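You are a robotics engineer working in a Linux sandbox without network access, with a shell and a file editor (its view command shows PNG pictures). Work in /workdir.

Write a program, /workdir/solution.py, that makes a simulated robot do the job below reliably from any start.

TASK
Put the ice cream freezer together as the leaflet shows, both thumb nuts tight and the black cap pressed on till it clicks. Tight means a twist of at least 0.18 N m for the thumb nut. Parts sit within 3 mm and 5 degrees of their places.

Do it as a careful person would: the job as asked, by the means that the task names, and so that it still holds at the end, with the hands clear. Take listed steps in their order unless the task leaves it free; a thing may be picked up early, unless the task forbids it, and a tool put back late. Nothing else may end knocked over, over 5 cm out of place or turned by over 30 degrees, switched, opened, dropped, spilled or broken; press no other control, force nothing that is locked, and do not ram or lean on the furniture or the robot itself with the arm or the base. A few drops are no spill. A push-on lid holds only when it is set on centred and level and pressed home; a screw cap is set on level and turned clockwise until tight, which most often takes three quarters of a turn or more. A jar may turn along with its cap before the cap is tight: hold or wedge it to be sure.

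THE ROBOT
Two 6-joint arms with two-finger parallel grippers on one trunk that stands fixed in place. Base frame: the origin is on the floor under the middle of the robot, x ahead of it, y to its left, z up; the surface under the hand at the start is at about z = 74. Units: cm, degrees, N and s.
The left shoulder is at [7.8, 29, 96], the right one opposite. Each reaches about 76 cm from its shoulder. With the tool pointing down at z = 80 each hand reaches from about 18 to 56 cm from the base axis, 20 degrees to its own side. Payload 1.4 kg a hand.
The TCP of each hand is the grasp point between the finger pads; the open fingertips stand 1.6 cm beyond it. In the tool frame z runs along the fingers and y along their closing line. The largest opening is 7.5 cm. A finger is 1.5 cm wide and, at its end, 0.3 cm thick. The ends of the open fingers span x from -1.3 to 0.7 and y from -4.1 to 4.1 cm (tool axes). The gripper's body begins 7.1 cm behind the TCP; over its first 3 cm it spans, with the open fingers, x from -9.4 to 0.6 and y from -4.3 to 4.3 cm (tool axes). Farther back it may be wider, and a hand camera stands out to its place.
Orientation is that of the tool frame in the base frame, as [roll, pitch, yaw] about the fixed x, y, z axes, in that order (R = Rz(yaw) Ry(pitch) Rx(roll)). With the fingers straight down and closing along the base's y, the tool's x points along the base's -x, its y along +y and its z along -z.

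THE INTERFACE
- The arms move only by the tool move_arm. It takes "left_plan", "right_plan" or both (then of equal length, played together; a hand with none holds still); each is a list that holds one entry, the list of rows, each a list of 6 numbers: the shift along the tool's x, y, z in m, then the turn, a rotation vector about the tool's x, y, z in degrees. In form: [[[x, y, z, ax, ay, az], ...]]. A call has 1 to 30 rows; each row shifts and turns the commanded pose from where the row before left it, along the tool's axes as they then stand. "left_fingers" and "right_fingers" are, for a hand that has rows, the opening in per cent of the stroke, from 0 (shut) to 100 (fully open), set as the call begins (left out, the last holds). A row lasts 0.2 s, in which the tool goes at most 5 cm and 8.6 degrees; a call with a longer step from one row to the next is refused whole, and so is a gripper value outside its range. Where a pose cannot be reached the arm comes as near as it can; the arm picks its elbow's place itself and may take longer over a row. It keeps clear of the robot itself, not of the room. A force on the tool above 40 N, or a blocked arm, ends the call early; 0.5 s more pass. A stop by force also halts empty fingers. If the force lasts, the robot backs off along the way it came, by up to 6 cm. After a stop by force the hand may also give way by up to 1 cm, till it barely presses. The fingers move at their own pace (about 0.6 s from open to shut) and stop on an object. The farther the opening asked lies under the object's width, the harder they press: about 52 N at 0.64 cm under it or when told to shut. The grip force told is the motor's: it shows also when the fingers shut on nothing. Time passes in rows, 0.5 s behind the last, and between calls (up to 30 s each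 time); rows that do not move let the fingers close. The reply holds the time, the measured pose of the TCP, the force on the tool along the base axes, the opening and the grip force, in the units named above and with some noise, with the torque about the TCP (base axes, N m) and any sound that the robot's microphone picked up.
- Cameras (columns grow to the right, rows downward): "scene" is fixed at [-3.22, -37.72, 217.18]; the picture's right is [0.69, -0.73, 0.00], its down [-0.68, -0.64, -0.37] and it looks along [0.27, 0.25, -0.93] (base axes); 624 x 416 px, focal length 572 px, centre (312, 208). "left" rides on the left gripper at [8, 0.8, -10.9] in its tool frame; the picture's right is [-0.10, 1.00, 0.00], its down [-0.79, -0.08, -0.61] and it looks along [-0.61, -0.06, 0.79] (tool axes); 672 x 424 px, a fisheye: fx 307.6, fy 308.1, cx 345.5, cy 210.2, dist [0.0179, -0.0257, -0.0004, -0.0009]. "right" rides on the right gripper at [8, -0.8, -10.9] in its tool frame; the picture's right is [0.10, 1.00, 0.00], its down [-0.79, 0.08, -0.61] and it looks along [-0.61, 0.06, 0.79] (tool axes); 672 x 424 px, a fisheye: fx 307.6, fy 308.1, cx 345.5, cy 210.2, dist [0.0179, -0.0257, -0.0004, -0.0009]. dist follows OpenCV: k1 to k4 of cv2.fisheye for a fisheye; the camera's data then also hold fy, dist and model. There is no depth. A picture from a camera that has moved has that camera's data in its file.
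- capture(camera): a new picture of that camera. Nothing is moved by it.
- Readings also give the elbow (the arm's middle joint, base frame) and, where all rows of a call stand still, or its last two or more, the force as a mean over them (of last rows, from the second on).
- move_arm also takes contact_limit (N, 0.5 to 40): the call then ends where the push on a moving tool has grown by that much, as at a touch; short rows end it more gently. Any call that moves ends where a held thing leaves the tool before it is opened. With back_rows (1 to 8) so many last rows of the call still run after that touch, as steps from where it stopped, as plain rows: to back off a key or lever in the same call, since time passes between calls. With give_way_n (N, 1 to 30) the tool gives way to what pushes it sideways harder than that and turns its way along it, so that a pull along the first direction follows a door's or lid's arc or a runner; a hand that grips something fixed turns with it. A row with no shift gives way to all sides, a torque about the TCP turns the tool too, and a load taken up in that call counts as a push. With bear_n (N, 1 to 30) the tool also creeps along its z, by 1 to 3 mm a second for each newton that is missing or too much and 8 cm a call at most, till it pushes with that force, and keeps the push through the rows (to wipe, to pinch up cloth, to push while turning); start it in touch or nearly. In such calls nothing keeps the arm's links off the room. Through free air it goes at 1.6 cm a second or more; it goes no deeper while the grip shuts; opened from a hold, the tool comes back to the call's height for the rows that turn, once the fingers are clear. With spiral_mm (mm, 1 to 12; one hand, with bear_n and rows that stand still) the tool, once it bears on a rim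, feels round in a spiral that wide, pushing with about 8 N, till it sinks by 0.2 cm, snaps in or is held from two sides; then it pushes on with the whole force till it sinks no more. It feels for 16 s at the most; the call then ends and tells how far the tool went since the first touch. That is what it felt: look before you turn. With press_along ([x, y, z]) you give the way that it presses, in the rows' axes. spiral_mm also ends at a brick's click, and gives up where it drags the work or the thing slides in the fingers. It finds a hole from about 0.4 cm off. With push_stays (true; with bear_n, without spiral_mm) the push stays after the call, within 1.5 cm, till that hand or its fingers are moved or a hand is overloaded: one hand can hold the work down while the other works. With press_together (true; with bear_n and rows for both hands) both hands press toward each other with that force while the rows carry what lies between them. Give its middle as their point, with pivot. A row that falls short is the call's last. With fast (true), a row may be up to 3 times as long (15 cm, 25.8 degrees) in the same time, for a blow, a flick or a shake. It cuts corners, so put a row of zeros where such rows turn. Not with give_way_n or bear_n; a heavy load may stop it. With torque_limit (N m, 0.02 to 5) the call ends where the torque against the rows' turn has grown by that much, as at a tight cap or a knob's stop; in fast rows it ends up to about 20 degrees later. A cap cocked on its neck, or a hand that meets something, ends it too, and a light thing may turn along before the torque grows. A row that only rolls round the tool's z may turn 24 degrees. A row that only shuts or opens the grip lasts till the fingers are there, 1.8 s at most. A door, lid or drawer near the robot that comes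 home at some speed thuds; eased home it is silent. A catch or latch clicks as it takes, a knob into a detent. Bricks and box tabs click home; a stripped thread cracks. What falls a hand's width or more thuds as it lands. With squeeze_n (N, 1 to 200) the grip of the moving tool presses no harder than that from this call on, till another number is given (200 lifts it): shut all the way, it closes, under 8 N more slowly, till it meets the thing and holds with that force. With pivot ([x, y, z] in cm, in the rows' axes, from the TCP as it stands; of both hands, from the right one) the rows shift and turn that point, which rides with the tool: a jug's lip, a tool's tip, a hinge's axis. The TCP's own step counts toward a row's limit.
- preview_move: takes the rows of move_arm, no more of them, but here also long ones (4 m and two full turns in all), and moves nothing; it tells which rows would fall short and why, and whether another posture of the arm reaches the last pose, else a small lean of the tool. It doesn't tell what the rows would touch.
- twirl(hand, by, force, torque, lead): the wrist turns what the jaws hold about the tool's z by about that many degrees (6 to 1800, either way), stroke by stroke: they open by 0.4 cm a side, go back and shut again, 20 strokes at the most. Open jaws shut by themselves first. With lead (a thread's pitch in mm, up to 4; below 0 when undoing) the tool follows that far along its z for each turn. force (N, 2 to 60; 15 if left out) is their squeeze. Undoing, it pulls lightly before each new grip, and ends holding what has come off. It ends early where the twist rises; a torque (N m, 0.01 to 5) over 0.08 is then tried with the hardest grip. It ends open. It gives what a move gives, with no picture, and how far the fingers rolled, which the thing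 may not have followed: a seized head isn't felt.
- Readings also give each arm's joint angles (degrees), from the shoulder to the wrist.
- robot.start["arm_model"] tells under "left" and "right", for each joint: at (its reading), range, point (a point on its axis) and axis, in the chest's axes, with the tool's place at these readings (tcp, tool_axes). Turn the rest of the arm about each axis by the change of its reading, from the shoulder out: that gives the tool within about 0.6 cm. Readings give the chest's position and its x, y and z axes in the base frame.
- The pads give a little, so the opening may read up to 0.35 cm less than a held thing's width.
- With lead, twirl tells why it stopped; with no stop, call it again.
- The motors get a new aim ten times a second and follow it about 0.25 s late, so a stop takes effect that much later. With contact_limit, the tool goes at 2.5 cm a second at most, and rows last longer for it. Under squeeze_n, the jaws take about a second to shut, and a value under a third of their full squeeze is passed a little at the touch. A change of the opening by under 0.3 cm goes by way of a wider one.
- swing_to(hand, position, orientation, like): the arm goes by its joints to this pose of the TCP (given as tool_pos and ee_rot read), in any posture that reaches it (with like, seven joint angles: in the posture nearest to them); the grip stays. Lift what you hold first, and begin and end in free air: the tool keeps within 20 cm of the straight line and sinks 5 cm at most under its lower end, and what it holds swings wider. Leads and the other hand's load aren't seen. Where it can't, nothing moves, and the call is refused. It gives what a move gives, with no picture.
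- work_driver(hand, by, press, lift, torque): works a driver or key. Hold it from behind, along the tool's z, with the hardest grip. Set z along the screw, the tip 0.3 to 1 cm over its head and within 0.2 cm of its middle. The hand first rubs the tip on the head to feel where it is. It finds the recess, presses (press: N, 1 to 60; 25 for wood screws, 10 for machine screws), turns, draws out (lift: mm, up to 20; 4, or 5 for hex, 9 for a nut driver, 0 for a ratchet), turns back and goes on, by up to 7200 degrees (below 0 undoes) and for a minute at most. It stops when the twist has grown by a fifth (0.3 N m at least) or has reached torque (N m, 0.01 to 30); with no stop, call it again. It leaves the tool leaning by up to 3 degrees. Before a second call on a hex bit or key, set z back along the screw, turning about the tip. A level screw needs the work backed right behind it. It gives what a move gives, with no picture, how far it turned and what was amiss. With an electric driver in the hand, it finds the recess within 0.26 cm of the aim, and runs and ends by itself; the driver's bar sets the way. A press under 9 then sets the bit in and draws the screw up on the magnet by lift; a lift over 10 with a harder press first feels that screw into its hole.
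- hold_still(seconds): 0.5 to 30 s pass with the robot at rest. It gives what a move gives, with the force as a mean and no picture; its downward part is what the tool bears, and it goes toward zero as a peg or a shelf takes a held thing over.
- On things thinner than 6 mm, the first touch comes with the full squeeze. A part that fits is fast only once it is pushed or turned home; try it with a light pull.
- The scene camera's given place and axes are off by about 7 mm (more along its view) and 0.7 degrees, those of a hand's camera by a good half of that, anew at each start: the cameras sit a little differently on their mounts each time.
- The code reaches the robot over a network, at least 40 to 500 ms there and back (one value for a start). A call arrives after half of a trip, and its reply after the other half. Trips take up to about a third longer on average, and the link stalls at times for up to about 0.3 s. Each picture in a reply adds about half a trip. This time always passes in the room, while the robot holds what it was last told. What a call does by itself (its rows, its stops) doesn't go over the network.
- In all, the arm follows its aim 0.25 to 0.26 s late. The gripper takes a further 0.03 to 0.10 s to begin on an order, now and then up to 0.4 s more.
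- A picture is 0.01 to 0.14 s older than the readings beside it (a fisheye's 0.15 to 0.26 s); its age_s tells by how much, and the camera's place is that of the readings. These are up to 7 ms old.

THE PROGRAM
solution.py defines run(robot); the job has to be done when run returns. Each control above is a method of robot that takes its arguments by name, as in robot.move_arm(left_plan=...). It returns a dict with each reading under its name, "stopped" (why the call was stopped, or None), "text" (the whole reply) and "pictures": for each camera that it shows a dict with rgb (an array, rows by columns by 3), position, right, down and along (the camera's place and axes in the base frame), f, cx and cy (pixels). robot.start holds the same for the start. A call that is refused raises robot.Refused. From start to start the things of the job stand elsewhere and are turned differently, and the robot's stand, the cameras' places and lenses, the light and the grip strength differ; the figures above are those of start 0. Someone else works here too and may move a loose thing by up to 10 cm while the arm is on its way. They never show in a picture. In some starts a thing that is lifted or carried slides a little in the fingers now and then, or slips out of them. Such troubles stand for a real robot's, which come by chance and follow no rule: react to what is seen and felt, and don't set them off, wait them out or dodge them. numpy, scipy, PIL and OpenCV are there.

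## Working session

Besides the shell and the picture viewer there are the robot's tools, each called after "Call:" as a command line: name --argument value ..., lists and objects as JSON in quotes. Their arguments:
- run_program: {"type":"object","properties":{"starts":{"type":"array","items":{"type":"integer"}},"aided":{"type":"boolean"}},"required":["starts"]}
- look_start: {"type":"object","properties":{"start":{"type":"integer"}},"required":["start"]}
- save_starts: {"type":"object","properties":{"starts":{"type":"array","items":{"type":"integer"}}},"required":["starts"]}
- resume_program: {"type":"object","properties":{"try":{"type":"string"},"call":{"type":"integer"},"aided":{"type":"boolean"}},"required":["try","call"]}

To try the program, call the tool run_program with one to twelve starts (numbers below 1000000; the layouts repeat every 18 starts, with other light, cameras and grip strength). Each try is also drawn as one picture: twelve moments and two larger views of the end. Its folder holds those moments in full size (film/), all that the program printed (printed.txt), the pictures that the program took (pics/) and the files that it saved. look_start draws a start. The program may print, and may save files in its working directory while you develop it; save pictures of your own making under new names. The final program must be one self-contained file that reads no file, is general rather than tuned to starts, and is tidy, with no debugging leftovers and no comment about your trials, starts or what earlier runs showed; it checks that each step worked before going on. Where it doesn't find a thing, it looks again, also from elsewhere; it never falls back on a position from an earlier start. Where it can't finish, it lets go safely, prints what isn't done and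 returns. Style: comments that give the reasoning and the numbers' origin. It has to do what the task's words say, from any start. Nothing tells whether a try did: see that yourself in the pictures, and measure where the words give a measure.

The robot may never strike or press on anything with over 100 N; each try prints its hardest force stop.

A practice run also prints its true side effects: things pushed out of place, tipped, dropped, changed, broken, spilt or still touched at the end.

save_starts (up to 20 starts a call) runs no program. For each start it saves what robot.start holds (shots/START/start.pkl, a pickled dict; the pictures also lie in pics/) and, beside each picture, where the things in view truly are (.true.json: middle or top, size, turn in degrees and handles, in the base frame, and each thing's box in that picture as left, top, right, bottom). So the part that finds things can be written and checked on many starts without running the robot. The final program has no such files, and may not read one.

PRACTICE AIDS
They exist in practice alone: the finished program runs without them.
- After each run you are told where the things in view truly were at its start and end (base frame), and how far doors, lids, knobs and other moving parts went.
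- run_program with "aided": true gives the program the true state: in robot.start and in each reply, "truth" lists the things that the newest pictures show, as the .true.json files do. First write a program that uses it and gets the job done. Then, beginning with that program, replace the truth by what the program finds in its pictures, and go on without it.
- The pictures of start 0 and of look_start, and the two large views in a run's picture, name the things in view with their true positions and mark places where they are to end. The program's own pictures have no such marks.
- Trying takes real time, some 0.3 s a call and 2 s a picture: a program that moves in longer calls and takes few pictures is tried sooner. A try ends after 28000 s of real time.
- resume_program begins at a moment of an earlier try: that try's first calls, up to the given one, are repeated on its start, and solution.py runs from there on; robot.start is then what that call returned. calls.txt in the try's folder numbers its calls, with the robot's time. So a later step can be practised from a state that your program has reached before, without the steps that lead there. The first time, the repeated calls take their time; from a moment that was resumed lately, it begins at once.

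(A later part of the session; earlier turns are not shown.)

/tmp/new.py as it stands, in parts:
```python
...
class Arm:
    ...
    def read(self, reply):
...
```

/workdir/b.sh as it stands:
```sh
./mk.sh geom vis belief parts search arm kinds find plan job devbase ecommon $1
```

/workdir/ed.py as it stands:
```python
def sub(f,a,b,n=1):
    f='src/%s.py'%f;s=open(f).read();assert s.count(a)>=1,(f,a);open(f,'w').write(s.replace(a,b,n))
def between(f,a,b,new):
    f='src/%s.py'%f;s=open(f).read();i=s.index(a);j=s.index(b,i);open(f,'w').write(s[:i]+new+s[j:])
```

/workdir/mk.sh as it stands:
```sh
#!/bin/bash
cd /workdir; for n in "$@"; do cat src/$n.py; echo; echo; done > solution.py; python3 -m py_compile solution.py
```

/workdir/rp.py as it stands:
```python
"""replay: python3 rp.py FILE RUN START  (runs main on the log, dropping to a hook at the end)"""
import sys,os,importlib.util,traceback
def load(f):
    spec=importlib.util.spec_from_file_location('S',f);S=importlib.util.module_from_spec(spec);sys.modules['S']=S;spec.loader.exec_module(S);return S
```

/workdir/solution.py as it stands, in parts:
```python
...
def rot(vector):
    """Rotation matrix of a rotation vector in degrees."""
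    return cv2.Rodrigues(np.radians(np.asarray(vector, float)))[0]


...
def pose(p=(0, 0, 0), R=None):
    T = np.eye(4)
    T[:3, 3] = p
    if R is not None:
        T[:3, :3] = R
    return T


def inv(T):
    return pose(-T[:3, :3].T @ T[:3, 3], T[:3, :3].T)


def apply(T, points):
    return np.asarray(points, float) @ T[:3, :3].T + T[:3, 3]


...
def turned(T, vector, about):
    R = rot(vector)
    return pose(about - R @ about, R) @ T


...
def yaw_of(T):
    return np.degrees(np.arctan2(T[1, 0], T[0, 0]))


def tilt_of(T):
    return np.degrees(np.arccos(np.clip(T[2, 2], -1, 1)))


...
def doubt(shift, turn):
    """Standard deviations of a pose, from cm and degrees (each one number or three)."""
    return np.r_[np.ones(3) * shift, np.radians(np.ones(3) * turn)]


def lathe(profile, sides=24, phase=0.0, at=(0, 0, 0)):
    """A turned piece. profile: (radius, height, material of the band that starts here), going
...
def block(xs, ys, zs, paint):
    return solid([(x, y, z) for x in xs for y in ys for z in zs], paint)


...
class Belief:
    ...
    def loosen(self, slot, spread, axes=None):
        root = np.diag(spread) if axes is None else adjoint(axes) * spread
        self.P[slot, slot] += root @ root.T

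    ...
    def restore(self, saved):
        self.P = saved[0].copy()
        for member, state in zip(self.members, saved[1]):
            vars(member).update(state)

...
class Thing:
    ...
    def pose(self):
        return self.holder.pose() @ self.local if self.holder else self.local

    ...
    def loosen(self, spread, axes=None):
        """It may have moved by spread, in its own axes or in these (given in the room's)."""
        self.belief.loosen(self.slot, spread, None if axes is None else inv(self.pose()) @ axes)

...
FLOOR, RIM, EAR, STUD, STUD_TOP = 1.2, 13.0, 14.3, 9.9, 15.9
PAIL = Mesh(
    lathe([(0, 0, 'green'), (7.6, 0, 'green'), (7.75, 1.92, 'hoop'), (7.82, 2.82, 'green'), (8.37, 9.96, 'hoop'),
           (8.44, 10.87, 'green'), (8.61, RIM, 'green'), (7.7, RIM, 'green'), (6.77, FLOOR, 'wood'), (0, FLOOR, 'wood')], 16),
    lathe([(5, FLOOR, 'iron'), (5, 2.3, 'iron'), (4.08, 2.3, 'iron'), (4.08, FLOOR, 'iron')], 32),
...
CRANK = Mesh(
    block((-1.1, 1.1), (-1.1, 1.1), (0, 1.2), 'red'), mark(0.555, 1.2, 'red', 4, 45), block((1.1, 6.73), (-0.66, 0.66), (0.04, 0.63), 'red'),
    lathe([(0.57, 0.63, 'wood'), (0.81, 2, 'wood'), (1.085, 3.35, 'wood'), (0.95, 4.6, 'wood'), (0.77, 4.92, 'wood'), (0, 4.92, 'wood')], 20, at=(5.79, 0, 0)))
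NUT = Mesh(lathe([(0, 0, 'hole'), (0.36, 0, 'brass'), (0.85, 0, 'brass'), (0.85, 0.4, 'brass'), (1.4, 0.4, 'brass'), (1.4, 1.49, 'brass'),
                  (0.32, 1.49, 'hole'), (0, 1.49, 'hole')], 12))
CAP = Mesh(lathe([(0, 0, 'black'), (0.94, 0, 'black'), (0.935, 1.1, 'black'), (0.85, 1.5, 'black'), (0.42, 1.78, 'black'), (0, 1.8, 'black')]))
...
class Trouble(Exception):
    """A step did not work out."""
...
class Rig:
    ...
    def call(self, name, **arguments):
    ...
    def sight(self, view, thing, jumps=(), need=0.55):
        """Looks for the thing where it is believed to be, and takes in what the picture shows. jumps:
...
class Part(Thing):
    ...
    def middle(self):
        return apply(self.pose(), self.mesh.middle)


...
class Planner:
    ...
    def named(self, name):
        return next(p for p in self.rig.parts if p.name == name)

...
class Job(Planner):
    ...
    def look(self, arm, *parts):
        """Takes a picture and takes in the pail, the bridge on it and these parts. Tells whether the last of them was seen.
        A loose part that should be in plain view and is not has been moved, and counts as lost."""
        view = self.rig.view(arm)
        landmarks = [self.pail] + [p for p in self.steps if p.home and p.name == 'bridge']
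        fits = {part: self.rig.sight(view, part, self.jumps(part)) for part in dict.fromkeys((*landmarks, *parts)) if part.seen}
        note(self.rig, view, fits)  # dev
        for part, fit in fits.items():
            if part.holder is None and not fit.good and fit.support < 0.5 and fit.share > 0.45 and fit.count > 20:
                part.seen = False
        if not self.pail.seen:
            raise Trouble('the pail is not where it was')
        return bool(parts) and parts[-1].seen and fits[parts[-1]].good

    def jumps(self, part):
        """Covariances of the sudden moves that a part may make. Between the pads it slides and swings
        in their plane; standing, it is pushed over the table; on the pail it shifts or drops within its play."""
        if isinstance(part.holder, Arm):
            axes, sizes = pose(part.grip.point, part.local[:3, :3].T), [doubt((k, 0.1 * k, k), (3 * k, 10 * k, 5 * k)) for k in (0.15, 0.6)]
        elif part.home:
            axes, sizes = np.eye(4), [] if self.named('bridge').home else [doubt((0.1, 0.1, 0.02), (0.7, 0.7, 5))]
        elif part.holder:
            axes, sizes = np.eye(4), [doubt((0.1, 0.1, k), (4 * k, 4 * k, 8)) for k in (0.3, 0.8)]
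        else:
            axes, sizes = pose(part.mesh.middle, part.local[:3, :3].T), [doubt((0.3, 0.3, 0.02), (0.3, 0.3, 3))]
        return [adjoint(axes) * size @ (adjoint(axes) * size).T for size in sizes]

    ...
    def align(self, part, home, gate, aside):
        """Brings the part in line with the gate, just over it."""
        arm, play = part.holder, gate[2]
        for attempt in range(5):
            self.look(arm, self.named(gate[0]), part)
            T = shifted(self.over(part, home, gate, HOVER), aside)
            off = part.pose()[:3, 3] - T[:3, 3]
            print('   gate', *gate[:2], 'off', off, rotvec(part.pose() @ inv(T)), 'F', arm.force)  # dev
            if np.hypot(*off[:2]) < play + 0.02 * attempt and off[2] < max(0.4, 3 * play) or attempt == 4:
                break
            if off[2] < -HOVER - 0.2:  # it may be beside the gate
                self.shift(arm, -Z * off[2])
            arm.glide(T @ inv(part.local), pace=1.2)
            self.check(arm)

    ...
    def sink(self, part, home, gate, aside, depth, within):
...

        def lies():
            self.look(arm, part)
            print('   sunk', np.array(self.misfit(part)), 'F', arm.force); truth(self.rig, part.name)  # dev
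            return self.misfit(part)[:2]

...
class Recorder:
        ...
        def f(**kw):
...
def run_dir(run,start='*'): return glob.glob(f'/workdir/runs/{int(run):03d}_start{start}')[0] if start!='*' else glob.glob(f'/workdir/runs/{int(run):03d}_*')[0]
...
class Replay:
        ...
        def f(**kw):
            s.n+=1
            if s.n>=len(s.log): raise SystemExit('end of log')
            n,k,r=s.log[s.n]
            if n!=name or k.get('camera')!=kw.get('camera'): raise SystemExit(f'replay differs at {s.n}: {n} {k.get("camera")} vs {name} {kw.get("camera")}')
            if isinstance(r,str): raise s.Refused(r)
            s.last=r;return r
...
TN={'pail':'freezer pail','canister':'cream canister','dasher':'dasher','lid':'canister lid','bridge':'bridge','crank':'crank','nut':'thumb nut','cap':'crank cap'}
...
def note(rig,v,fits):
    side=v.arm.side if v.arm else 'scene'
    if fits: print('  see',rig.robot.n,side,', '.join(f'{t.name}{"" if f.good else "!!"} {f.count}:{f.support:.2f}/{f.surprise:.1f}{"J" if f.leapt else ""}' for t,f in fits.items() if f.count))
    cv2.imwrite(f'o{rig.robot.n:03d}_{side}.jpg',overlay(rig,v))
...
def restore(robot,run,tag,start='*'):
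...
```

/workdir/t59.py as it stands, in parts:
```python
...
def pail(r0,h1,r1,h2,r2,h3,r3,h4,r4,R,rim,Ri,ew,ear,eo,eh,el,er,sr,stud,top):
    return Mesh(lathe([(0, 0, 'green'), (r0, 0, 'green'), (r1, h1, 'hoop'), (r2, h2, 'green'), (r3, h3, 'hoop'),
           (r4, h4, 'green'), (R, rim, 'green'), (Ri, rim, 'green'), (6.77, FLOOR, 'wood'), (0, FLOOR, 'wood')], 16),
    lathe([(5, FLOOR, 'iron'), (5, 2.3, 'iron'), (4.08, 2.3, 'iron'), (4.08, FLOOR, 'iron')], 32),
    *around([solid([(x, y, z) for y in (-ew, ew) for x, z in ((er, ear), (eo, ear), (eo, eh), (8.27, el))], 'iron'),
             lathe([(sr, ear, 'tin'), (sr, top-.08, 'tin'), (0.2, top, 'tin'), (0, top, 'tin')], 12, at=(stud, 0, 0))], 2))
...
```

View /tmp/m_pail.png

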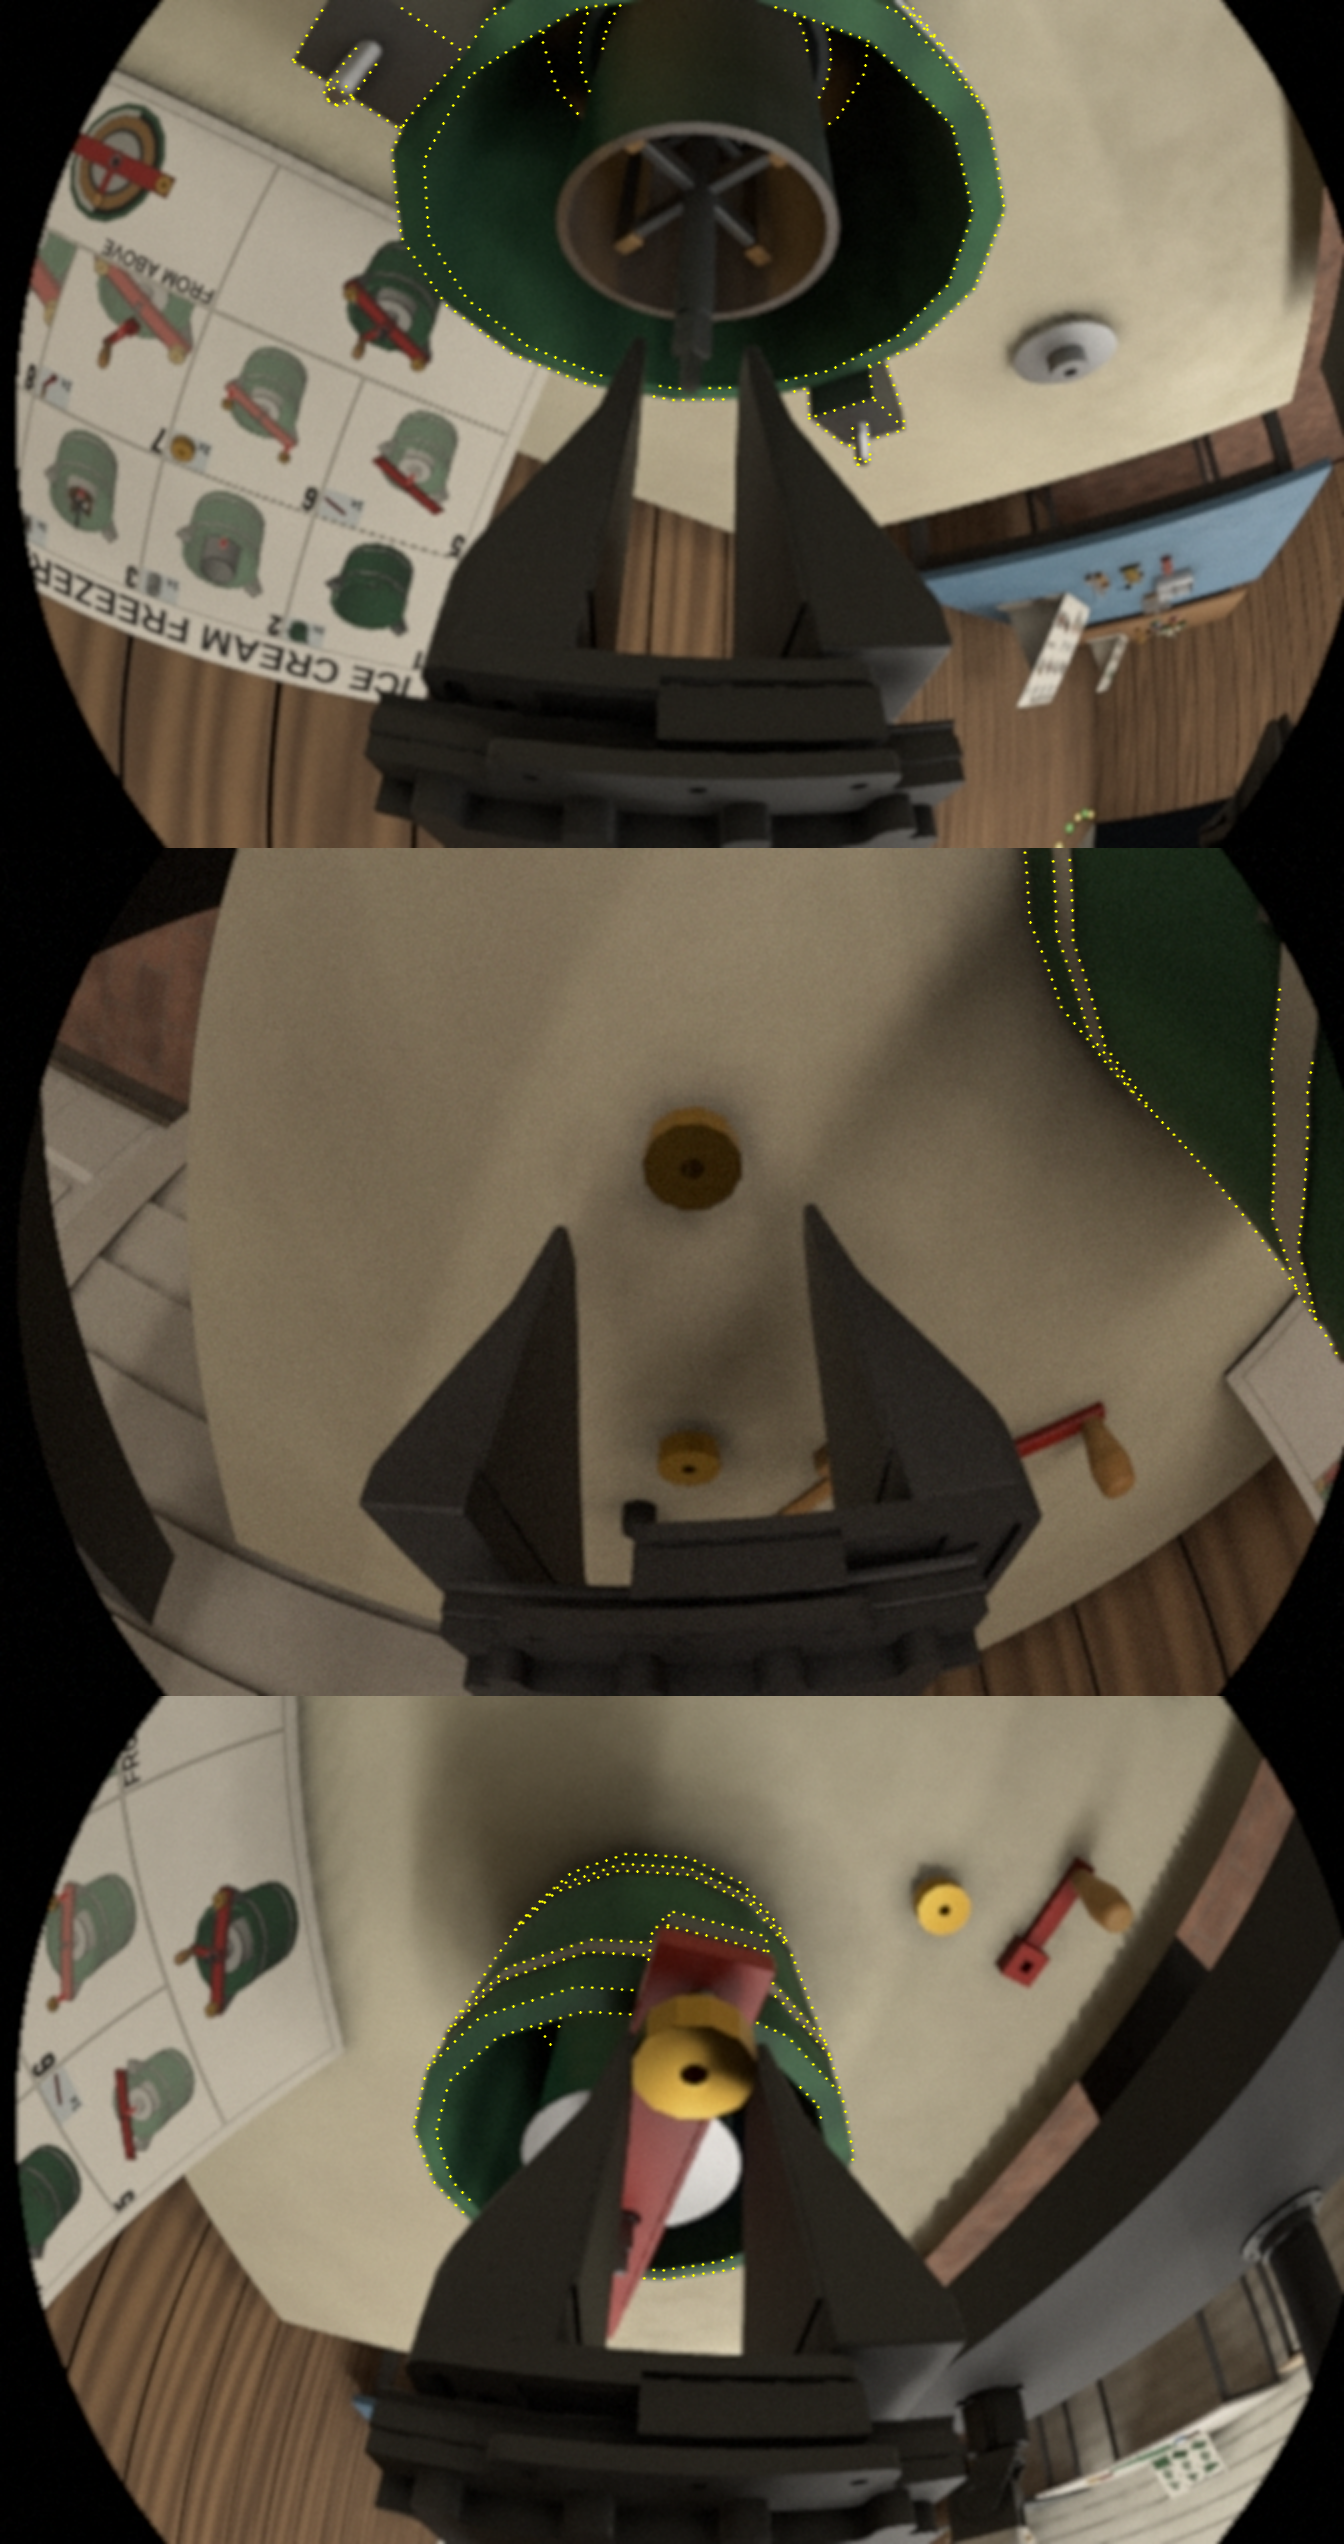

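```bash
cd /workdir && cat src/plan.py
```

```text
# The arms refuse to bring a hand into the plate that they stand on (front, side, top) or round their
# feet (x, y, radius). Both were mapped with preview_move.
PLATE, FEET = (17.0, 44.0, 84.5), (6.0, 30.0, 6.5)
SPOTS = [(x, y, 0) for x in range(27, 56, 4) for y in range(-35, 56, 5)]  # for setting a part down, where there is table
DETOUR = 10.0  # the cost of setting a part down and taking it anew

Hold = namedtuple('Hold', 'cost arm grip tool')


@cache
def hand_dots(width):
    """Points on the hand at this opening, and the room that each should keep: errors of
    pose and of steering grow with the distance from the fingertips."""
    fingers = Mesh(*finger_pieces(width, tip=1.6))
    fine, coarse = fingers.dots(0.4), np.vstack([fingers.cloud, Mesh(PALM, *WRIST).dots(1.4)])
    dots = np.vstack([fine[fine[:, 2] > -1.5], coarse[coarse[:, 2] <= -1.5]])
    return dots, np.minimum(0.2 + 0.22 * (1.6 - dots[:, 2]), 1.6)


def distances(points, obstacles, most, floor=TABLE):
    """From each point to the table, the robot's trunk or the obstacles (mesh, pose), up to most."""
    folded = np.c_[points[:, 0], np.abs(points[:, 1]), points[:, 2]]
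    trunk = np.minimum((folded - PLATE).max(axis=1), np.hypot(*(folded[:, :2] - FEET[:2]).T) - FEET[2])
    least = np.minimum(np.minimum(points[:, 2] - floor, trunk), most)
    low, high = points.min(axis=0), points.max(axis=0)
    for mesh, T in obstacles:
        middle = apply(T, mesh.middle)
        if np.linalg.norm(np.clip(middle, low, high) - middle) < mesh.radius + most:
            local = (points - T[:3, 3]) @ T[:3, :3]
            near = np.all(np.abs(local - mesh.middle) < mesh.half + most, axis=1)
            if near.any():
                least[near] = np.minimum(least[near], mesh.tree.query(local[near], distance_upper_bound=most)[0])
    return least


def hand_room(T, width, obstacles):
    """The share, up to 1, that the hand at T keeps of the room that it should."""
    dots, margins = hand_dots(round(width, 1))
    return min(1, np.min(distances(apply(T, dots), obstacles, 1.6) / margins))


@cache
def fits_round(kind, grip):
    """Whether the slightly opened hand keeps clear of the part itself."""
    return kind.mesh.tree.query(apply(grip.tool, hand_dots(round(grip.width + 1.0, 1))[0]), distance_upper_bound=1)[0].min() > 0.17


def strain(arm, T, lift, least=3):
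    """A cost for working at each tool pose and up to lift cm above it; inf out of reach."""
    q, slack = arm.posture(T)
    slack = np.minimum(slack, arm.slack(shifted(T, Z * lift)) + 1)
    lean = np.degrees(np.arccos(np.clip(-T[..., 2, 2], -1, 1)))
    cost = (np.maximum(0, 12 - slack) / 6) ** 2 + ((q[..., 4] - 90) / 40) ** 2 + (q[..., 5] / 90) ** 2 + (np.maximum(0, 55 - q[..., 2]) / 20) ** 2
    for U in arm.failures:  # within some 4 cm and 20 degrees of where a step has failed, another hold is worth a try
        cost = cost + 3 * np.exp(-np.sum((T - U)[..., :3, :] ** 2 / [0.25, 0.25, 0.25, 16], axis=(-2, -1)))
    return np.where(slack > least, cost + (lean / 42) ** 2 + 0.5 * (T[..., 2, 0] > 0.05), np.inf)


def easiest(choices, lift, opening, obstacles, sure=1.0):
    """Of the choices (holds with many tool poses and a cost for each) the one that is easiest to reach
    with room for the hand, opened by so much; or None. sure scales the margins that it must keep."""
    costs = [(cost, hold, T) for hold in choices for cost, T in zip(hold.cost + strain(hold.arm, hold.tool, lift, 3 * sure), hold.tool) if cost < np.inf]
    best = None
    for cost, hold, T in sorted(costs, key=lambda c: c[0]):
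        if best and cost >= best.cost - 0.2:
            break
        free = 1
        for up in np.r_[0, np.arange(1.5, min(lift, 6), 2)]:
            free = min(free, hand_room(shifted(T, Z * up), hold.grip.width + opening, obstacles))
            if free <= 0.5 * sure:
                break
        cost += 20 * (1 - free) ** 2
        if free > 0.5 * sure and not (best and cost >= best.cost):
            best = Hold(cost, hold.arm, hold.grip, T)
    return best


def on_rest(kind, grip, rest, letting_go):
    """The tool poses, with their costs, at which the grip holds the part on the table in that rest. To
    be let go, a part may also be tipped a little about the closing line, or hang just over the table."""
    dots, margins = hand_dots(round(grip.width + 2, 1))
    tilts, drops = (range(-12, 13, 4) if kind.topples else [0], (0, 0.6, 1.2)) if letting_go else ([0], [0])
    tools, costs = [], []
    for T in rest @ kind.alike:
        line = (T @ grip.tool)[:3, 1]
        if abs(line[2]) < 0.26:
            ways = []
            for tilt, drop in product(tilts, drops):
                tool = shifted(kind.on_table(pose(R=rot(line * tilt)) @ T) @ grip.tool, Z * drop)
                free = min(1, np.min((dots @ tool[2, :3] + tool[2, 3] - TABLE) / margins))
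                if free > 0.55:
                    ways.append((20 * (1 - free) ** 2 + (tilt / 6) ** 2 + (line[2] / 0.13) ** 2 + 10 * drop, tool))
            for cost, tool in sorted(ways, key=lambda w: w[0])[:1]:
                tools.append(tool)
                costs.append(cost)
    return np.array(tools).reshape(-1, 4, 4), np.array(costs)


def outward(arm, point):
    return np.degrees(np.arctan2(*(point - arm.chain.base)[1::-1]))


def raised(arm, T, height, blend, load):
    """A pose that the arm reaches, up and back from T, with the lowest of the load's points (tool
    axes) at the height. blend: 0 goes straight up, 1 back along the fingers."""
    back = unit((1 - blend) * Z - blend * T[:3, 2])
    away = heading(outward(arm, T[:3, 3]))
    for extra in np.arange(0, 12):
        for inward in (1, -1):  # far out the hand must lean more and draw in, near the trunk the opposite
            U = shifted(turned(T, np.cross(away, Z) * 4 * extra * inward, T[:3, 3]), -away * extra * inward)
            U = shifted(U, back * max(0, height - apply(U, load)[:, 2].min()) / back[2])
            if arm.slack(U) > 4 and hand_room(U, 7.5, []) > 0.9:
                return U
    return None


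def joint_path(arm, start, poses):
    """Readings through these true poses, straight in the joints' angles, so within reach all along."""
    path = [start]
    for T in poses:
        first, last = path[-1], arm.joints_for(T)
        count = int(np.abs((last - first) / [4, 4, 4.5, 5, 5.5, 7]).max()) + 1
        path += [first + (last - first) * (i + 1) / count for i in range(count)]
    return path[1:]


class Planner:
    """Chooses arms, grips and ways. table: two corners of an area that is known to be table."""

    def __init__(self, rig):
        self.rig, self.table = rig, np.zeros((2, 2))

    def named(self, name):
        return next(p for p in self.rig.parts if p.name == name)

    def held(self, arm):
        return next((p for p in self.rig.parts if p.holder is arm), None)

    def obstacles(self, *but):
        return [(p.mesh, p.pose()) for p in self.rig.parts if p.seen and p not in but and not isinstance(p.holder, Arm)]

    def seats(self, part):
        """The poses at which the part is home, and a cost for each."""
        kind, pail = part.kind, self.named('pail').pose()
        if part.name == 'crank':  # it goes on the dasher's square; the leaflet shows it across the bridge
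            yaws = wrap(yaw_of(inv(pail) @ self.named('dasher').pose()), 90) + np.arange(0, 360, 90)
            return np.array([pail @ upright(Z * kind.seat, yaw) for yaw in yaws]), np.array([3.0, 0, 3, 0])
        return pail @ pose([part.stud, 0, kind.seat]) @ kind.alike, np.zeros(kind.turns)

    def at_seat(self, part, arm, grip, sure=1.0):
        seats, costs = self.seats(part)
        tools = seats @ grip.tool
        if part.name == 'nut':  # with the wrist wound back, for a long first stroke
            costs = costs + 1.5 + np.clip(arm.posture(tools)[0][:, 5], -90, 90) / 60
        return easiest([Hold(costs + grip.cost, arm, grip, tools)], part.kind.lift(), 1, self.obstacles(part), sure) if grip.final else None

    def holds(self, part):
        return [(arm, grip) for arm in self.rig.arms for grip in part.kind.grips if fits_round(part.kind, grip)]

    def finishes(self, part):
        """All holds in which the part can be set in its place."""
        return {(arm, grip): hold for arm, grip in self.holds(part) if (hold := self.at_seat(part, arm, grip))}

    def takes(self, part, sure=1.0):
        """All holds in which the part can be taken from where it is."""
        poses, others = part.pose() @ part.kind.alike, self.obstacles(part)
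        lift = 4 if part.holder is None else max(4, part.kind.lift())
        return [hold for arm, grip in self.holds(part) if (hold := easiest([Hold(0, arm, grip, poses @ grip.tool)], lift, 2, others, sure))]

    def plan(self, part, patient):
        """The hold in which to take the part, and whether it is to go straight to its place from there."""
        finishes, takes = self.finishes(part), self.takes(part) or self.takes(part, 0.4)
        cost, best = min(((h.cost + finishes[h.arm, h.grip].cost, h) for h in takes if (h.arm, h.grip) in finishes), key=lambda c: c[0], default=(np.inf, None))
        if takes and (best is None or patient and cost > DETOUR + 4):
            put = self.relay(part, [h._replace(cost=h.cost + h.grip.cost) for h in takes], finishes)
            if put and put.cost + DETOUR < cost:
                return next(h for h in takes if (h.arm, h.grip) == (put.arm, put.grip))._replace(cost=put.cost + DETOUR), False
        if best is None:
            part.seen = False  # it is worth a new look
            raise Trouble('no hand can take the %s' % part.name)
        return best._replace(cost=cost), True

    def free_places(self, kind, rest, others):
        """Shifts and yaws that take a part in this rest to free places on the table, and the room (cm) at each."""
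        yaws = np.arange(0, 360 / kind.turns if abs(rest[2, 2]) > 0.9 else 360, 22.5)
        places = np.array([upright(spot, yaw) for spot in SPOTS for yaw in yaws])
        footprint = np.unique(np.round(apply(rest, kind.mesh.cloud)[:, :2] / 1.5), axis=0) * 1.5
        points = footprint @ places[:, :2, :2].transpose(0, 2, 1) + places[:, None, :2, 3]
        inside = np.all((points > self.table[0] - 1) & (points < self.table[1] + 1), axis=(1, 2))
        # Low down are the small parts, higher up the pail's ears overhang.
        room = np.min([distances(np.insert(points.reshape(-1, 2), 2, TABLE + height, axis=1), others, 6, floor=0).reshape(len(places), -1)
                       for height in (1, 13)], axis=(0, 2))
        return places[inside & (room > 2)], room[inside & (room > 2)]

    def relay(self, part, takes, finishes):
        """Where and how to set the part down, in one of the holds given, so that the next hold does better:
        one that reaches its place or, for a fallen part, one that turns it further upright."""
        kind, others, best = part.kind, self.obstacles(part), None
        rests = [rest for rest in kind.rests if apply(rest, kind.mesh.points)[:, 2].min() < TABLE + 0.1]
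        for rest in rests:
            stage = round(tilt_of(rest) / 90)
            onward = [*finishes.values()] + [Hold(DETOUR * (stage + 0.5) + costs.min(), arm, grip, None) for arm, grip in self.holds(part) for lower in rests
                                 if round(tilt_of(lower) / 90) == stage - 1 and len(costs := on_rest(kind, grip, lower, True)[1])]
            places, room = self.free_places(kind, rest, others)
            legs = [[hold._replace(cost=hold.cost + costs, tool=tools) for hold in holds for tools, costs in [on_rest(kind, hold.grip, rest, letting_go)] if len(tools)]
                    for holds, letting_go in ((takes, True), (onward, False))]
            if not legs[0] or not len(places):
                continue
            # Where no next hold is in sight, setting the part down is still better than holding on.
            bounds = [np.min([np.full(len(places), most), *((h.cost + strain(h.arm, places[:, None] @ h.tool, 4)).min(axis=1) for h in leg)], axis=0)
                      for leg, most in zip(legs, (np.inf, 10 * DETOUR))]
            crowding = (6 - room) / 2
            for i in np.argsort(sum(bounds) + crowding)[:40]:
                if sum(bounds)[i] + crowding[i] >= (best.cost - 0.5 if best else np.inf):
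                    break
                put, take = (easiest([h._replace(tool=places[i] @ h.tool) for h in leg], 4, 2, others) for leg in legs)
                if put:
                    put = put._replace(cost=put.cost + (take.cost if take else 10 * DETOUR) + crowding[i])
                    best = put if not best or put.cost < best.cost else best
        return best

    def way_for(self, part, far):
        """A slide of the pail by so far that lets a hand get at the part, and the hold for it; or None.
        It goes sideways or toward the robot, as the leaflet stands behind."""
        pail, best = self.named('pail'), (np.inf, None)
        here, holds = pail.local, self.takes(pail)
        loose = self.obstacles(pail, *(p for p in self.rig.parts if p.holder))
        for by in (heading(way) * far for way in range(90, 271, 30)):
            clear = all(distances(apply(shifted(here, by * t), pail.mesh.cloud), loose, 2, floor=0).min() > 1.5 for t in (0.3, 0.65, 1))
            if clear and (here[:3, 3] + by)[0] > max(35, self.table[0, 0] + 5):  # nearer than 35 the arms are cramped over it
                pail.local = shifted(here, by)
                cost = min((hold.cost for hold in self.takes(part)), default=np.inf)
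                for hold in holds if cost < np.inf else ():
                    T = shifted(hold.tool, by)
                    # Pulled or pushed in line with its middle, the pail does not turn.
                    total = cost + hold.cost + strain(hold.arm, T, 4) + 2 * abs(unit(by) @ np.cross(Z, hold.tool[:3, 1]))
                    if total < best[0] and hand_room(T, 3, loose) > 0.7:
                        best = total, (by, hold)
                pail.local = here
        return best[1]

    def load(self, arm):
        """Points (tool axes) of the hand and of what it holds."""
        part = self.held(arm)
        if part is None:
            return np.vstack([hand_dots(7.5)[0][::3], hand_dots(3.0)[0][::3]])
        return np.vstack([hand_dots(round(arm.width, 1))[0][::2], apply(part.local, part.mesh.cloud)])

    def top(self):
        """A height that clears everything, found or not: the pail and the dasher are 16 cm tall."""
        return max([TABLE + 16] + [apply(T, mesh.points)[:, 2].max() for mesh, T in self.obstacles()]) + 2.5

    def route(self, arm, goal):
        """Readings of a way to the goal that passes over everything: (up and across, down). A hand that
        cannot go up, as from under one of the pail's ears, first steps aside."""
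        dots, obstacles, start = self.load(arm), self.obstacles(), arm.pose()

        def room(T):
            return distances(apply(T, dots), obstacles, 2.0).min()

        ends, best = [(room(T), T) for T in (start, goal)], (-np.inf, None)
        sides = [T for way in range(0, 360, 45) if arm.slack(T := shifted(start, 3 * heading(way) + Z)) > 0]
        for steps in ([], sorted(sides, key=room)[-1:]):
            for height, first, last in [(self.top() + up, a, b) for up in (0, 4) for a, b in ((0.3, 0.8), (0, 0.3), (0, 0), (0.6, 0), (0.8, 1), (1, 0.4))]:
                vias = [*steps, raised(arm, [start, *steps][-1], height, first, dots), raised(arm, goal, height, last, dots)]
                if any(T is None for T in vias):
                    continue
                across = joint_path(arm, arm.q, vias)
                down = joint_path(arm, across[-1], [goal])
                # The room asked for grows from what there is at either end to 1.8 cm.
                spare = min(room(T) - min(1.8, *(end + 0.15 * gap(T, U)[0] - 0.3 for end, U in ends)) for T in map(arm.pose_at, across + down))
                best = max(best, (spare, (across, down)), key=lambda b: b[0])
                if spare >= 0:
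                    break
            if best[0] > -1.2:
                if best[0] < 0: print('   route short by', best[0])  # dev
                return best[1]
        raise Trouble('no clear way for the %s hand' % arm.side)

    def lookout(self, point, eyes=()):
        """An arm and a pose over everything from which its camera sees the point, away from these places."""
        best, obstacles = (np.inf, None, None), self.obstacles()
        for arm in (arm for arm in self.rig.arms if not self.held(arm)):
            for yaw, lean, far in [(a, b, c) for a in range(-90, 91, 30) for b in (-10, 10, 30, 45) for c in (26, 33, 40, 48)]:
                R = hand_down(outward(arm, point) + yaw, lean)
                ray = R @ unit(np.array([-0.3, 0, 1]))  # the fingers leave the picture's upper part free
                eye = point - ray * far
                T = pose(eye - R @ arm.camera.local[:3, 3], R)
                cost = far / 8 + float(strain(arm, T, 0, 6)) + 3 * (lean > 30) + 8 * any(np.linalg.norm(eye - e) < 9 for e in eyes)
                if cost < best[0]:
                    dots = apply(T, hand_dots(7.5)[0])
                    # The leaflet stands behind the parts and is taller than they are.
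                    if dots[:, 2].min() > self.top() and dots[:, 0].max() < 64 and hand_room(T, 7.5, []) == 1:
                        cost += 20 * (first_hit(ray[None], [(mesh, shifted(U, -eye)) for mesh, U in obstacles])[0] < far - 5)
                        best = min(best, (cost, arm, T), key=lambda b: b[0])
        return best[1:]
```

```bash
cd /workdir && cat > t60.py <<'E'
import glob,re
for d in sorted(glob.glob('runs/0[23][0-9]_start*')):
    if int(d[5:8]) not in (23,24,26,29,35,36): continue
    L=open(d+'/dbg.txt').read().splitlines()
    for i,l in enumerate(L):
        if l.startswith('FIT '):
            name=l.split()[1]
            j=next((k for k in range(i,len(L)) if 'released' in L[k] or 'left the' in L[k] or 'does not' in L[k]),len(L)-1)
            S=[x for x in L[i:j] if x.startswith('  see')]
            bad=[(k,m.group(0) if m else 'none') for k,x in enumerate(S) for m in [re.search(name+r'!* \d+:([\d.]+)/[\d.]+',x)] if not m or '!!' in m.group(0)]
            if bad: print(d[5:],l,len(S),bad[:6])
E
python3 t60.py
```

```text
035_start14 FIT bridge cost 8.1 lean 40 19 [(7, 'bridge!! 348:0.41/2.1')]
035_start19 FIT nut cost 0.9 lean 0 6 [(4, 'nut!! 55:0.99/6.0')]
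036_start14 FIT bridge cost 9.2 lean 40 60 [(4, 'bridge!! 401:0.55/3.7'), (5, 'bridge!! 392:0.42/4.0'), (6, 'bridge!! 387:0.45/1.8'), (7, 'bridge!! 380:0.49/1.7'), (8, 'bridge!! 385:0.47/1.8'), (9, 'bridge!! 388:0.47/1.8')]
```

```bash
cd /workdir && cat > /tmp/p.py <<'E'
from ed import *
sub('parts',"""lathe([(0, 0, 'green'), (7.6, 0, 'green'), (7.75, 1.92, 'hoop'), (7.82, 2.82, 'green'), (8.37, 9.96, 'hoop'),
           (8.44, 10.87, 'green'), (8.61, RIM, 'green'), (7.7, RIM""","""lathe([(0, 0, 'green'), (7.49, 0, 'green'), (7.74, 1.89, 'hoop'), (7.8, 2.77, 'green'), (8.4, 9.91, 'hoop'),
           (8.47, 10.83, 'green'), (8.6, RIM, 'green'), (7.7, RIM""")
sub('parts',"(0.85, 0, 'brass'), (0.85, 0.4, 'brass'), (1.4, 0.4, 'brass'), (1.4, 1.49, 'brass'),\n                  (0.32, 1.49, 'hole'), (0, 1.49, 'hole')","(0.78, 0, 'brass'), (0.78, 0.4, 'brass'), (1.4, 0.4, 'brass'), (1.4, 1.5, 'brass'),\n                  (0.32, 1.5, 'hole'), (0, 1.5, 'hole')")
sub('parts',"block((1.1, 6.73), (-0.66, 0.66), (0.04, 0.63), 'red')","block((1.1, 6.7), (-0.67, 0.67), (0, 0.58), 'red')")
sub('parts',"(0.57, 0.63, 'wood'), (0.81, 2, 'wood'), (1.085, 3.35, 'wood'), (0.95, 4.6, 'wood'), (0.77, 4.92, 'wood'), (0, 4.92, 'wood')","(0.57, 0.58, 'wood'), (0.83, 2, 'wood'), (1.085, 3.35, 'wood'), (0.95, 4.6, 'wood'), (0.78, 4.9, 'wood'), (0, 4.9, 'wood')")
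sub('job',"""        note(self.rig, view, fits)  # dev
        for part, fit in fits.items():
""","""        fits.update({part: self.swung(view, part) or fits[part] for part in fits if part.holder is arm and not fits[part].good})
        note(self.rig, view, fits)  # dev
        for part, fit in fits.items():
""")
sub('job',"""    def jumps(self, part):""","""    def swung(self, view, part):
        \"\"\"Tries the held part swung about the closing line, as by a touch far from the pads. Takes in
        and gives the best fit, or None.\"\"\"
        belief, found = self.rig.belief, []
        saved = belief.saved()
        for angle in range(-30, 31, 5):
            part.local = turned(part.local, Y * angle, apply(part.local, part.grip.point))
            belief.P[part.slot, part.slot] += self.jumps(part)[1] / 4
            fit = self.rig.sight(view, part, need=0.75)
            found += [(fit, belief.saved())] * bool(fit.good)
            belief.restore(saved)
        fit, state = max(found, key=lambda f: f[0].support, default=(None, saved))
        belief.restore(state)
        return fit

    def watch(self, part, *others):
        \"\"\"Looks at the held part. If two pictures do not show how it lies, it has to be taken anew.\"\"\"
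        if not any(self.look(part.holder, *others, part) for _ in range(2)):
            part.grip.final = False
            raise Trouble('the %s has slid in the fingers' % part.name)

    def jumps(self, part):""")
sub('job',"            self.look(arm, self.named(gate[0]), part)\n","            self.watch(part, self.named(gate[0]))\n")
sub('job',"""        def lies():
            self.look(arm, part)
""","""        def lies():
            self.watch(part)
""")
E
PYTHONPATH=. python3 /tmp/p.py; ./b.sh m1
cat > t61.py <<'E'
# passive replay of a bridge fitting: t61.py RUN START TAG first last
from rp import load
import sys,os,time
S=load(sys.argv[5] if len(sys.argv)>5 else 'solution.py');import numpy as np
run,st,tag,last=int(sys.argv[1]),int(sys.argv[2]),sys.argv[3],int(sys.argv[4]);os.chdir('/tmp/sh')
R=S.Replay(run,st);import pickle
n=pickle.load(open(f'{S.run_dir(run,st)}/state_{tag}.pkl','rb'))['n'];R.start=R.log[n][2]
job=S.restore(R,run,tag,st);part=next(p for p in job.steps if isinstance(p.holder,S.Arm));arm=part.holder
part.loosen(S.doubt(.2,1.5))
while R.n<last:
    name,kw,r=R.log[R.n+1]
    if name!='capture': job.rig.call(name);continue
    t=time.time();job.look(arm,part);T=S.inv(job.pail.pose())@part.pose()
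    tr={x['name']:x for x in r['truth']};b,p=tr[S.TN[part.name]],tr['freezer pail']
    d=S.rot(-S.Z*S.yaw_of(job.pail.pose()))@(np.array(b['centre'])-p['centre'])+[0,0,7.95-part.mesh.middle[2]]
    print('      believed',T[:3,3]-S.Z*part.kind.seat,f'tilt {S.tilt_of(T):.1f}',' truth',d-S.Z*part.kind.seat,list(b.values())[-3:-1],f'{time.time()-t:.1f}s')
E
python3 t61.py 36 14 bridge_over 236
```

```text
  see 196 left pail 244:1.00/1.0, bridge 170:0.93/0.4
      believed [0.32 0.08 3.59] tilt 0.2  truth [0.3  0.11 3.61] [88.0, 0] 0.3s
  see 198 left pail 260:1.00/3.0, bridge 170:0.93/0.3
      believed [-0.19 -0.22  3.1 ] tilt 1.1  truth [-0.3  -0.21  3.11] [89.0, 1] 0.2s
  see 200 left pail 264:1.00/1.1, bridge 170:0.93/0.4
      believed [-0.26 -0.32  2.88] tilt 0.9  truth [-0.29 -0.31  2.91] [89.0, 1] 0.1s
  see 202 left pail 242:1.00/0.8, bridge 170:0.92/0.4
      believed [-0.48 -0.41  3.6 ] tilt 0.5  truth [-0.59 -0.41  3.61] [89.0, 1] 0.1s
  see 206 left pail 272:0.97/2.4, bridge 170:0.68/4.3J
      believed [-0.35 -0.38  2.82] tilt 3.3  truth [-0.69 -0.22  3.11] [89.0, 5] 0.3s
  see 210 left pail 276:0.95/1.4, bridge 164:0.65/2.0J
      believed [-0.29 -0.24  2.88] tilt 6.2  truth [-0.7  -0.12  3.11] [88.0, 8] 0.4s
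  see 212 left pail 267:0.97/1.2, bridge 163:0.61/0.6J
      believed [-0.32 -0.26  2.89] tilt 6.5  truth [-0.7  -0.12  3.11] [88.0, 8] 0.4s
  see 213 left pail 266:0.96/0.8, bridge 163:0.62/0.4
      believed [-0.33 -0.26  2.89] tilt 6.5  truth [-0.7  -0.12  3.11] [88.0, 8] 0.5s
  see 215 left pail 265:0.97/2.8, bridge 163:0.83/2.1J
      believed [-0.48 -0.18  3.09] tilt 8.2  truth [-0.7  -0.12  3.11] [89.0, 8] 0.6s
  see 217 left pail 253:1.00/3.4, bridge 163:0.87/2.3
      believed [-0.47 -0.04  3.07] tilt 8.3  truth [-0.7  -0.02  3.11] [88.0, 9] 0.2s
  see 219 left pail 252:1.00/0.9, bridge 163:0.88/1.4
      believed [-0.46 -0.04  3.07] tilt 8.3  truth [-0.7  -0.02  3.11] [88.0, 9] 0.1s
  see 221 left pail 254:1.00/0.9, bridge 164:0.88/1.3
      believed [-0.44 -0.04  3.07] tilt 8.3  truth [-0.6  -0.01  3.11] [88.0, 8] 0.1s
  see 224 left pail 254:1.00/2.4, bridge 166:0.88/0.4J
      believed [-0.44 -0.06  3.07] tilt 8.5  truth [-0.6  -0.01  3.11] [88.0, 9] 0.2s
  see 228 left pail!! 243:0.47/1.4, bridge 184:0.55/3.3J
      believed [-0.39 -0.09  2.87] tilt 4.2  truth [-0.5  -0.01  3.11] [89.0, 5] 0.8s
  see 231 left pail 130:0.66/1.9, bridge!! 191:0.53/1.0J
      believed [-0.63 -0.25  2.93] tilt 3.5  truth [-0.6  -0.11  3.11] [89.0, 5] 4.0s
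  see 235 left pail 130:0.68/1.0, bridge 198:0.87/0.7J
      believed [-0.76 -0.11  3.02] tilt 5.2  truth [-0.7  -0.12  3.11] [89.0, 5] 1.2s
  see 236 left pail 101:0.97/0.4, bridge 195:0.88/0.7
      believed [-0.75 -0.11  3.02] tilt 5.2  truth [-0.7  -0.12  3.11] [89.0, 5] 0.1s
```

```bash
cd /workdir && cat > /tmp/p.py <<'E'
from ed import *
between('job',"        fits = {part: self.rig.sight(view, part, self.jumps(part))","        note(self.rig, view, fits)","""        fits = {}
        for part in sorted(dict.fromkeys((*landmarks, *parts)), key=lambda p: p.holder is not arm):  # what is held may hide the others
            if part.seen:
                fits[part] = self.rig.sight(view, part, self.jumps(part))
            if part.holder is arm and fits[part].support < 0.72:  # a held part mostly scores 0.85 or more
                fits[part] = self.swung(view, part, fits[part])
""")
between('job',"    def swung(","    def watch(",'''    def swung(self, view, part, fit):
        """Tries the held part swung about the closing line, as by a touch far from the pads. Takes in
        and gives the best fit, if it is clearly better than this one."""
        belief = self.rig.belief
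        saved = state = belief.saved()
        need = max(0.75, fit.support + 0.12)
        for angle in range(-30, 31, 5):
            part.local = turned(part.local, Y * angle, apply(part.local, part.grip.point))
            belief.P[part.slot, part.slot] += self.jumps(part)[1] / 4
            other = self.rig.sight(view, part, need=need)
            if other.good:
                fit, state, need = other, belief.saved(), other.support
            belief.restore(saved)
        belief.restore(state)
        return fit

''')
E
PYTHONPATH=. python3 /tmp/p.py; ./b.sh m1; python3 t61.py 36 14 bridge_over 250 | tail -28; grep -n "seen = False" src/*.py | head -20
```

```text
  see 215 left bridge 166:0.90/1.0, pail 253:1.00/2.8
      believed [-0.55 -0.17  3.05] tilt 8.3  truth [-0.7  -0.12  3.11] [89.0, 8] 0.1s
  see 217 left bridge 166:0.90/1.6, pail 253:1.00/3.4
      believed [-0.53 -0.03  3.04] tilt 8.3  truth [-0.7  -0.02  3.11] [88.0, 9] 0.2s
  see 219 left bridge 165:0.90/1.4, pail 253:1.00/0.9
      believed [-0.52 -0.03  3.04] tilt 8.3  truth [-0.7  -0.02  3.11] [88.0, 9] 0.1s
  see 221 left bridge 164:0.88/1.3, pail 254:1.00/0.9
      believed [-0.5  -0.03  3.04] tilt 8.3  truth [-0.6  -0.01  3.11] [88.0, 8] 0.1s
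  see 224 left bridge 165:0.86/0.8J, pail 251:1.00/2.4
      believed [-0.45 -0.05  3.07] tilt 8.4  truth [-0.6  -0.01  3.11] [88.0, 9] 0.2s
  see 228 left bridge 186:0.55/3.3J, pail 117:0.80/1.2
      believed [-0.36 -0.11  2.96] tilt 4.1  truth [-0.5  -0.01  3.11] [89.0, 5] 3.7s
  see 231 left bridge 196:0.88/1.2, pail 99:0.97/1.6
      believed [-0.74 -0.18  3.04] tilt 4.6  truth [-0.6  -0.11  3.11] [89.0, 5] 4.0s
  see 235 left bridge 195:0.88/0.7, pail 102:0.97/1.0
      believed [-0.71 -0.11  3.03] tilt 5.2  truth [-0.7  -0.12  3.11] [89.0, 5] 0.1s
  see 236 left bridge 193:0.88/0.4, pail 101:0.97/0.5
      believed [-0.72 -0.11  3.03] tilt 5.2  truth [-0.7  -0.12  3.11] [89.0, 5] 0.1s
  see 238 left bridge 193:0.88/0.3, pail 103:0.97/1.3
      believed [-0.73 -0.11  3.02] tilt 5.2  truth [-0.7  -0.02  3.11] [89.0, 5] 0.1s
  see 240 left bridge 193:0.89/0.3, pail 103:0.95/0.8
      believed [-0.74 -0.11  3.01] tilt 5.3  truth [-0.7  -0.02  3.11] [89.0, 5] 0.1s
  see 242 left bridge 193:0.87/0.3, pail 105:0.96/0.7
      believed [-0.72 -0.09  3.04] tilt 5.6  truth [-0.7  -0.02  3.11] [89.0, 6] 0.1s
  see 244 left bridge 193:0.89/0.2, pail 102:0.97/0.8
      believed [-0.75 -0.12  3.01] tilt 5.3  truth [-0.7  -0.02  3.11] [89.0, 5] 0.1s
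  see 247 left bridge 193:0.88/0.4, pail 100:0.94/1.6
      believed [-0.78 -0.12  3.02] tilt 5.3  truth [-0.7  -0.02  3.11] [89.0, 5] 0.1s
src/job.py:84:                part.seen = False
src/job.py:138:            part.seen = False
src/job.py:189:            part.seen = False
src/job.py:472:                nut.seen = False
src/plan.py:179:            part.seen = False  # it is worth a new look
```

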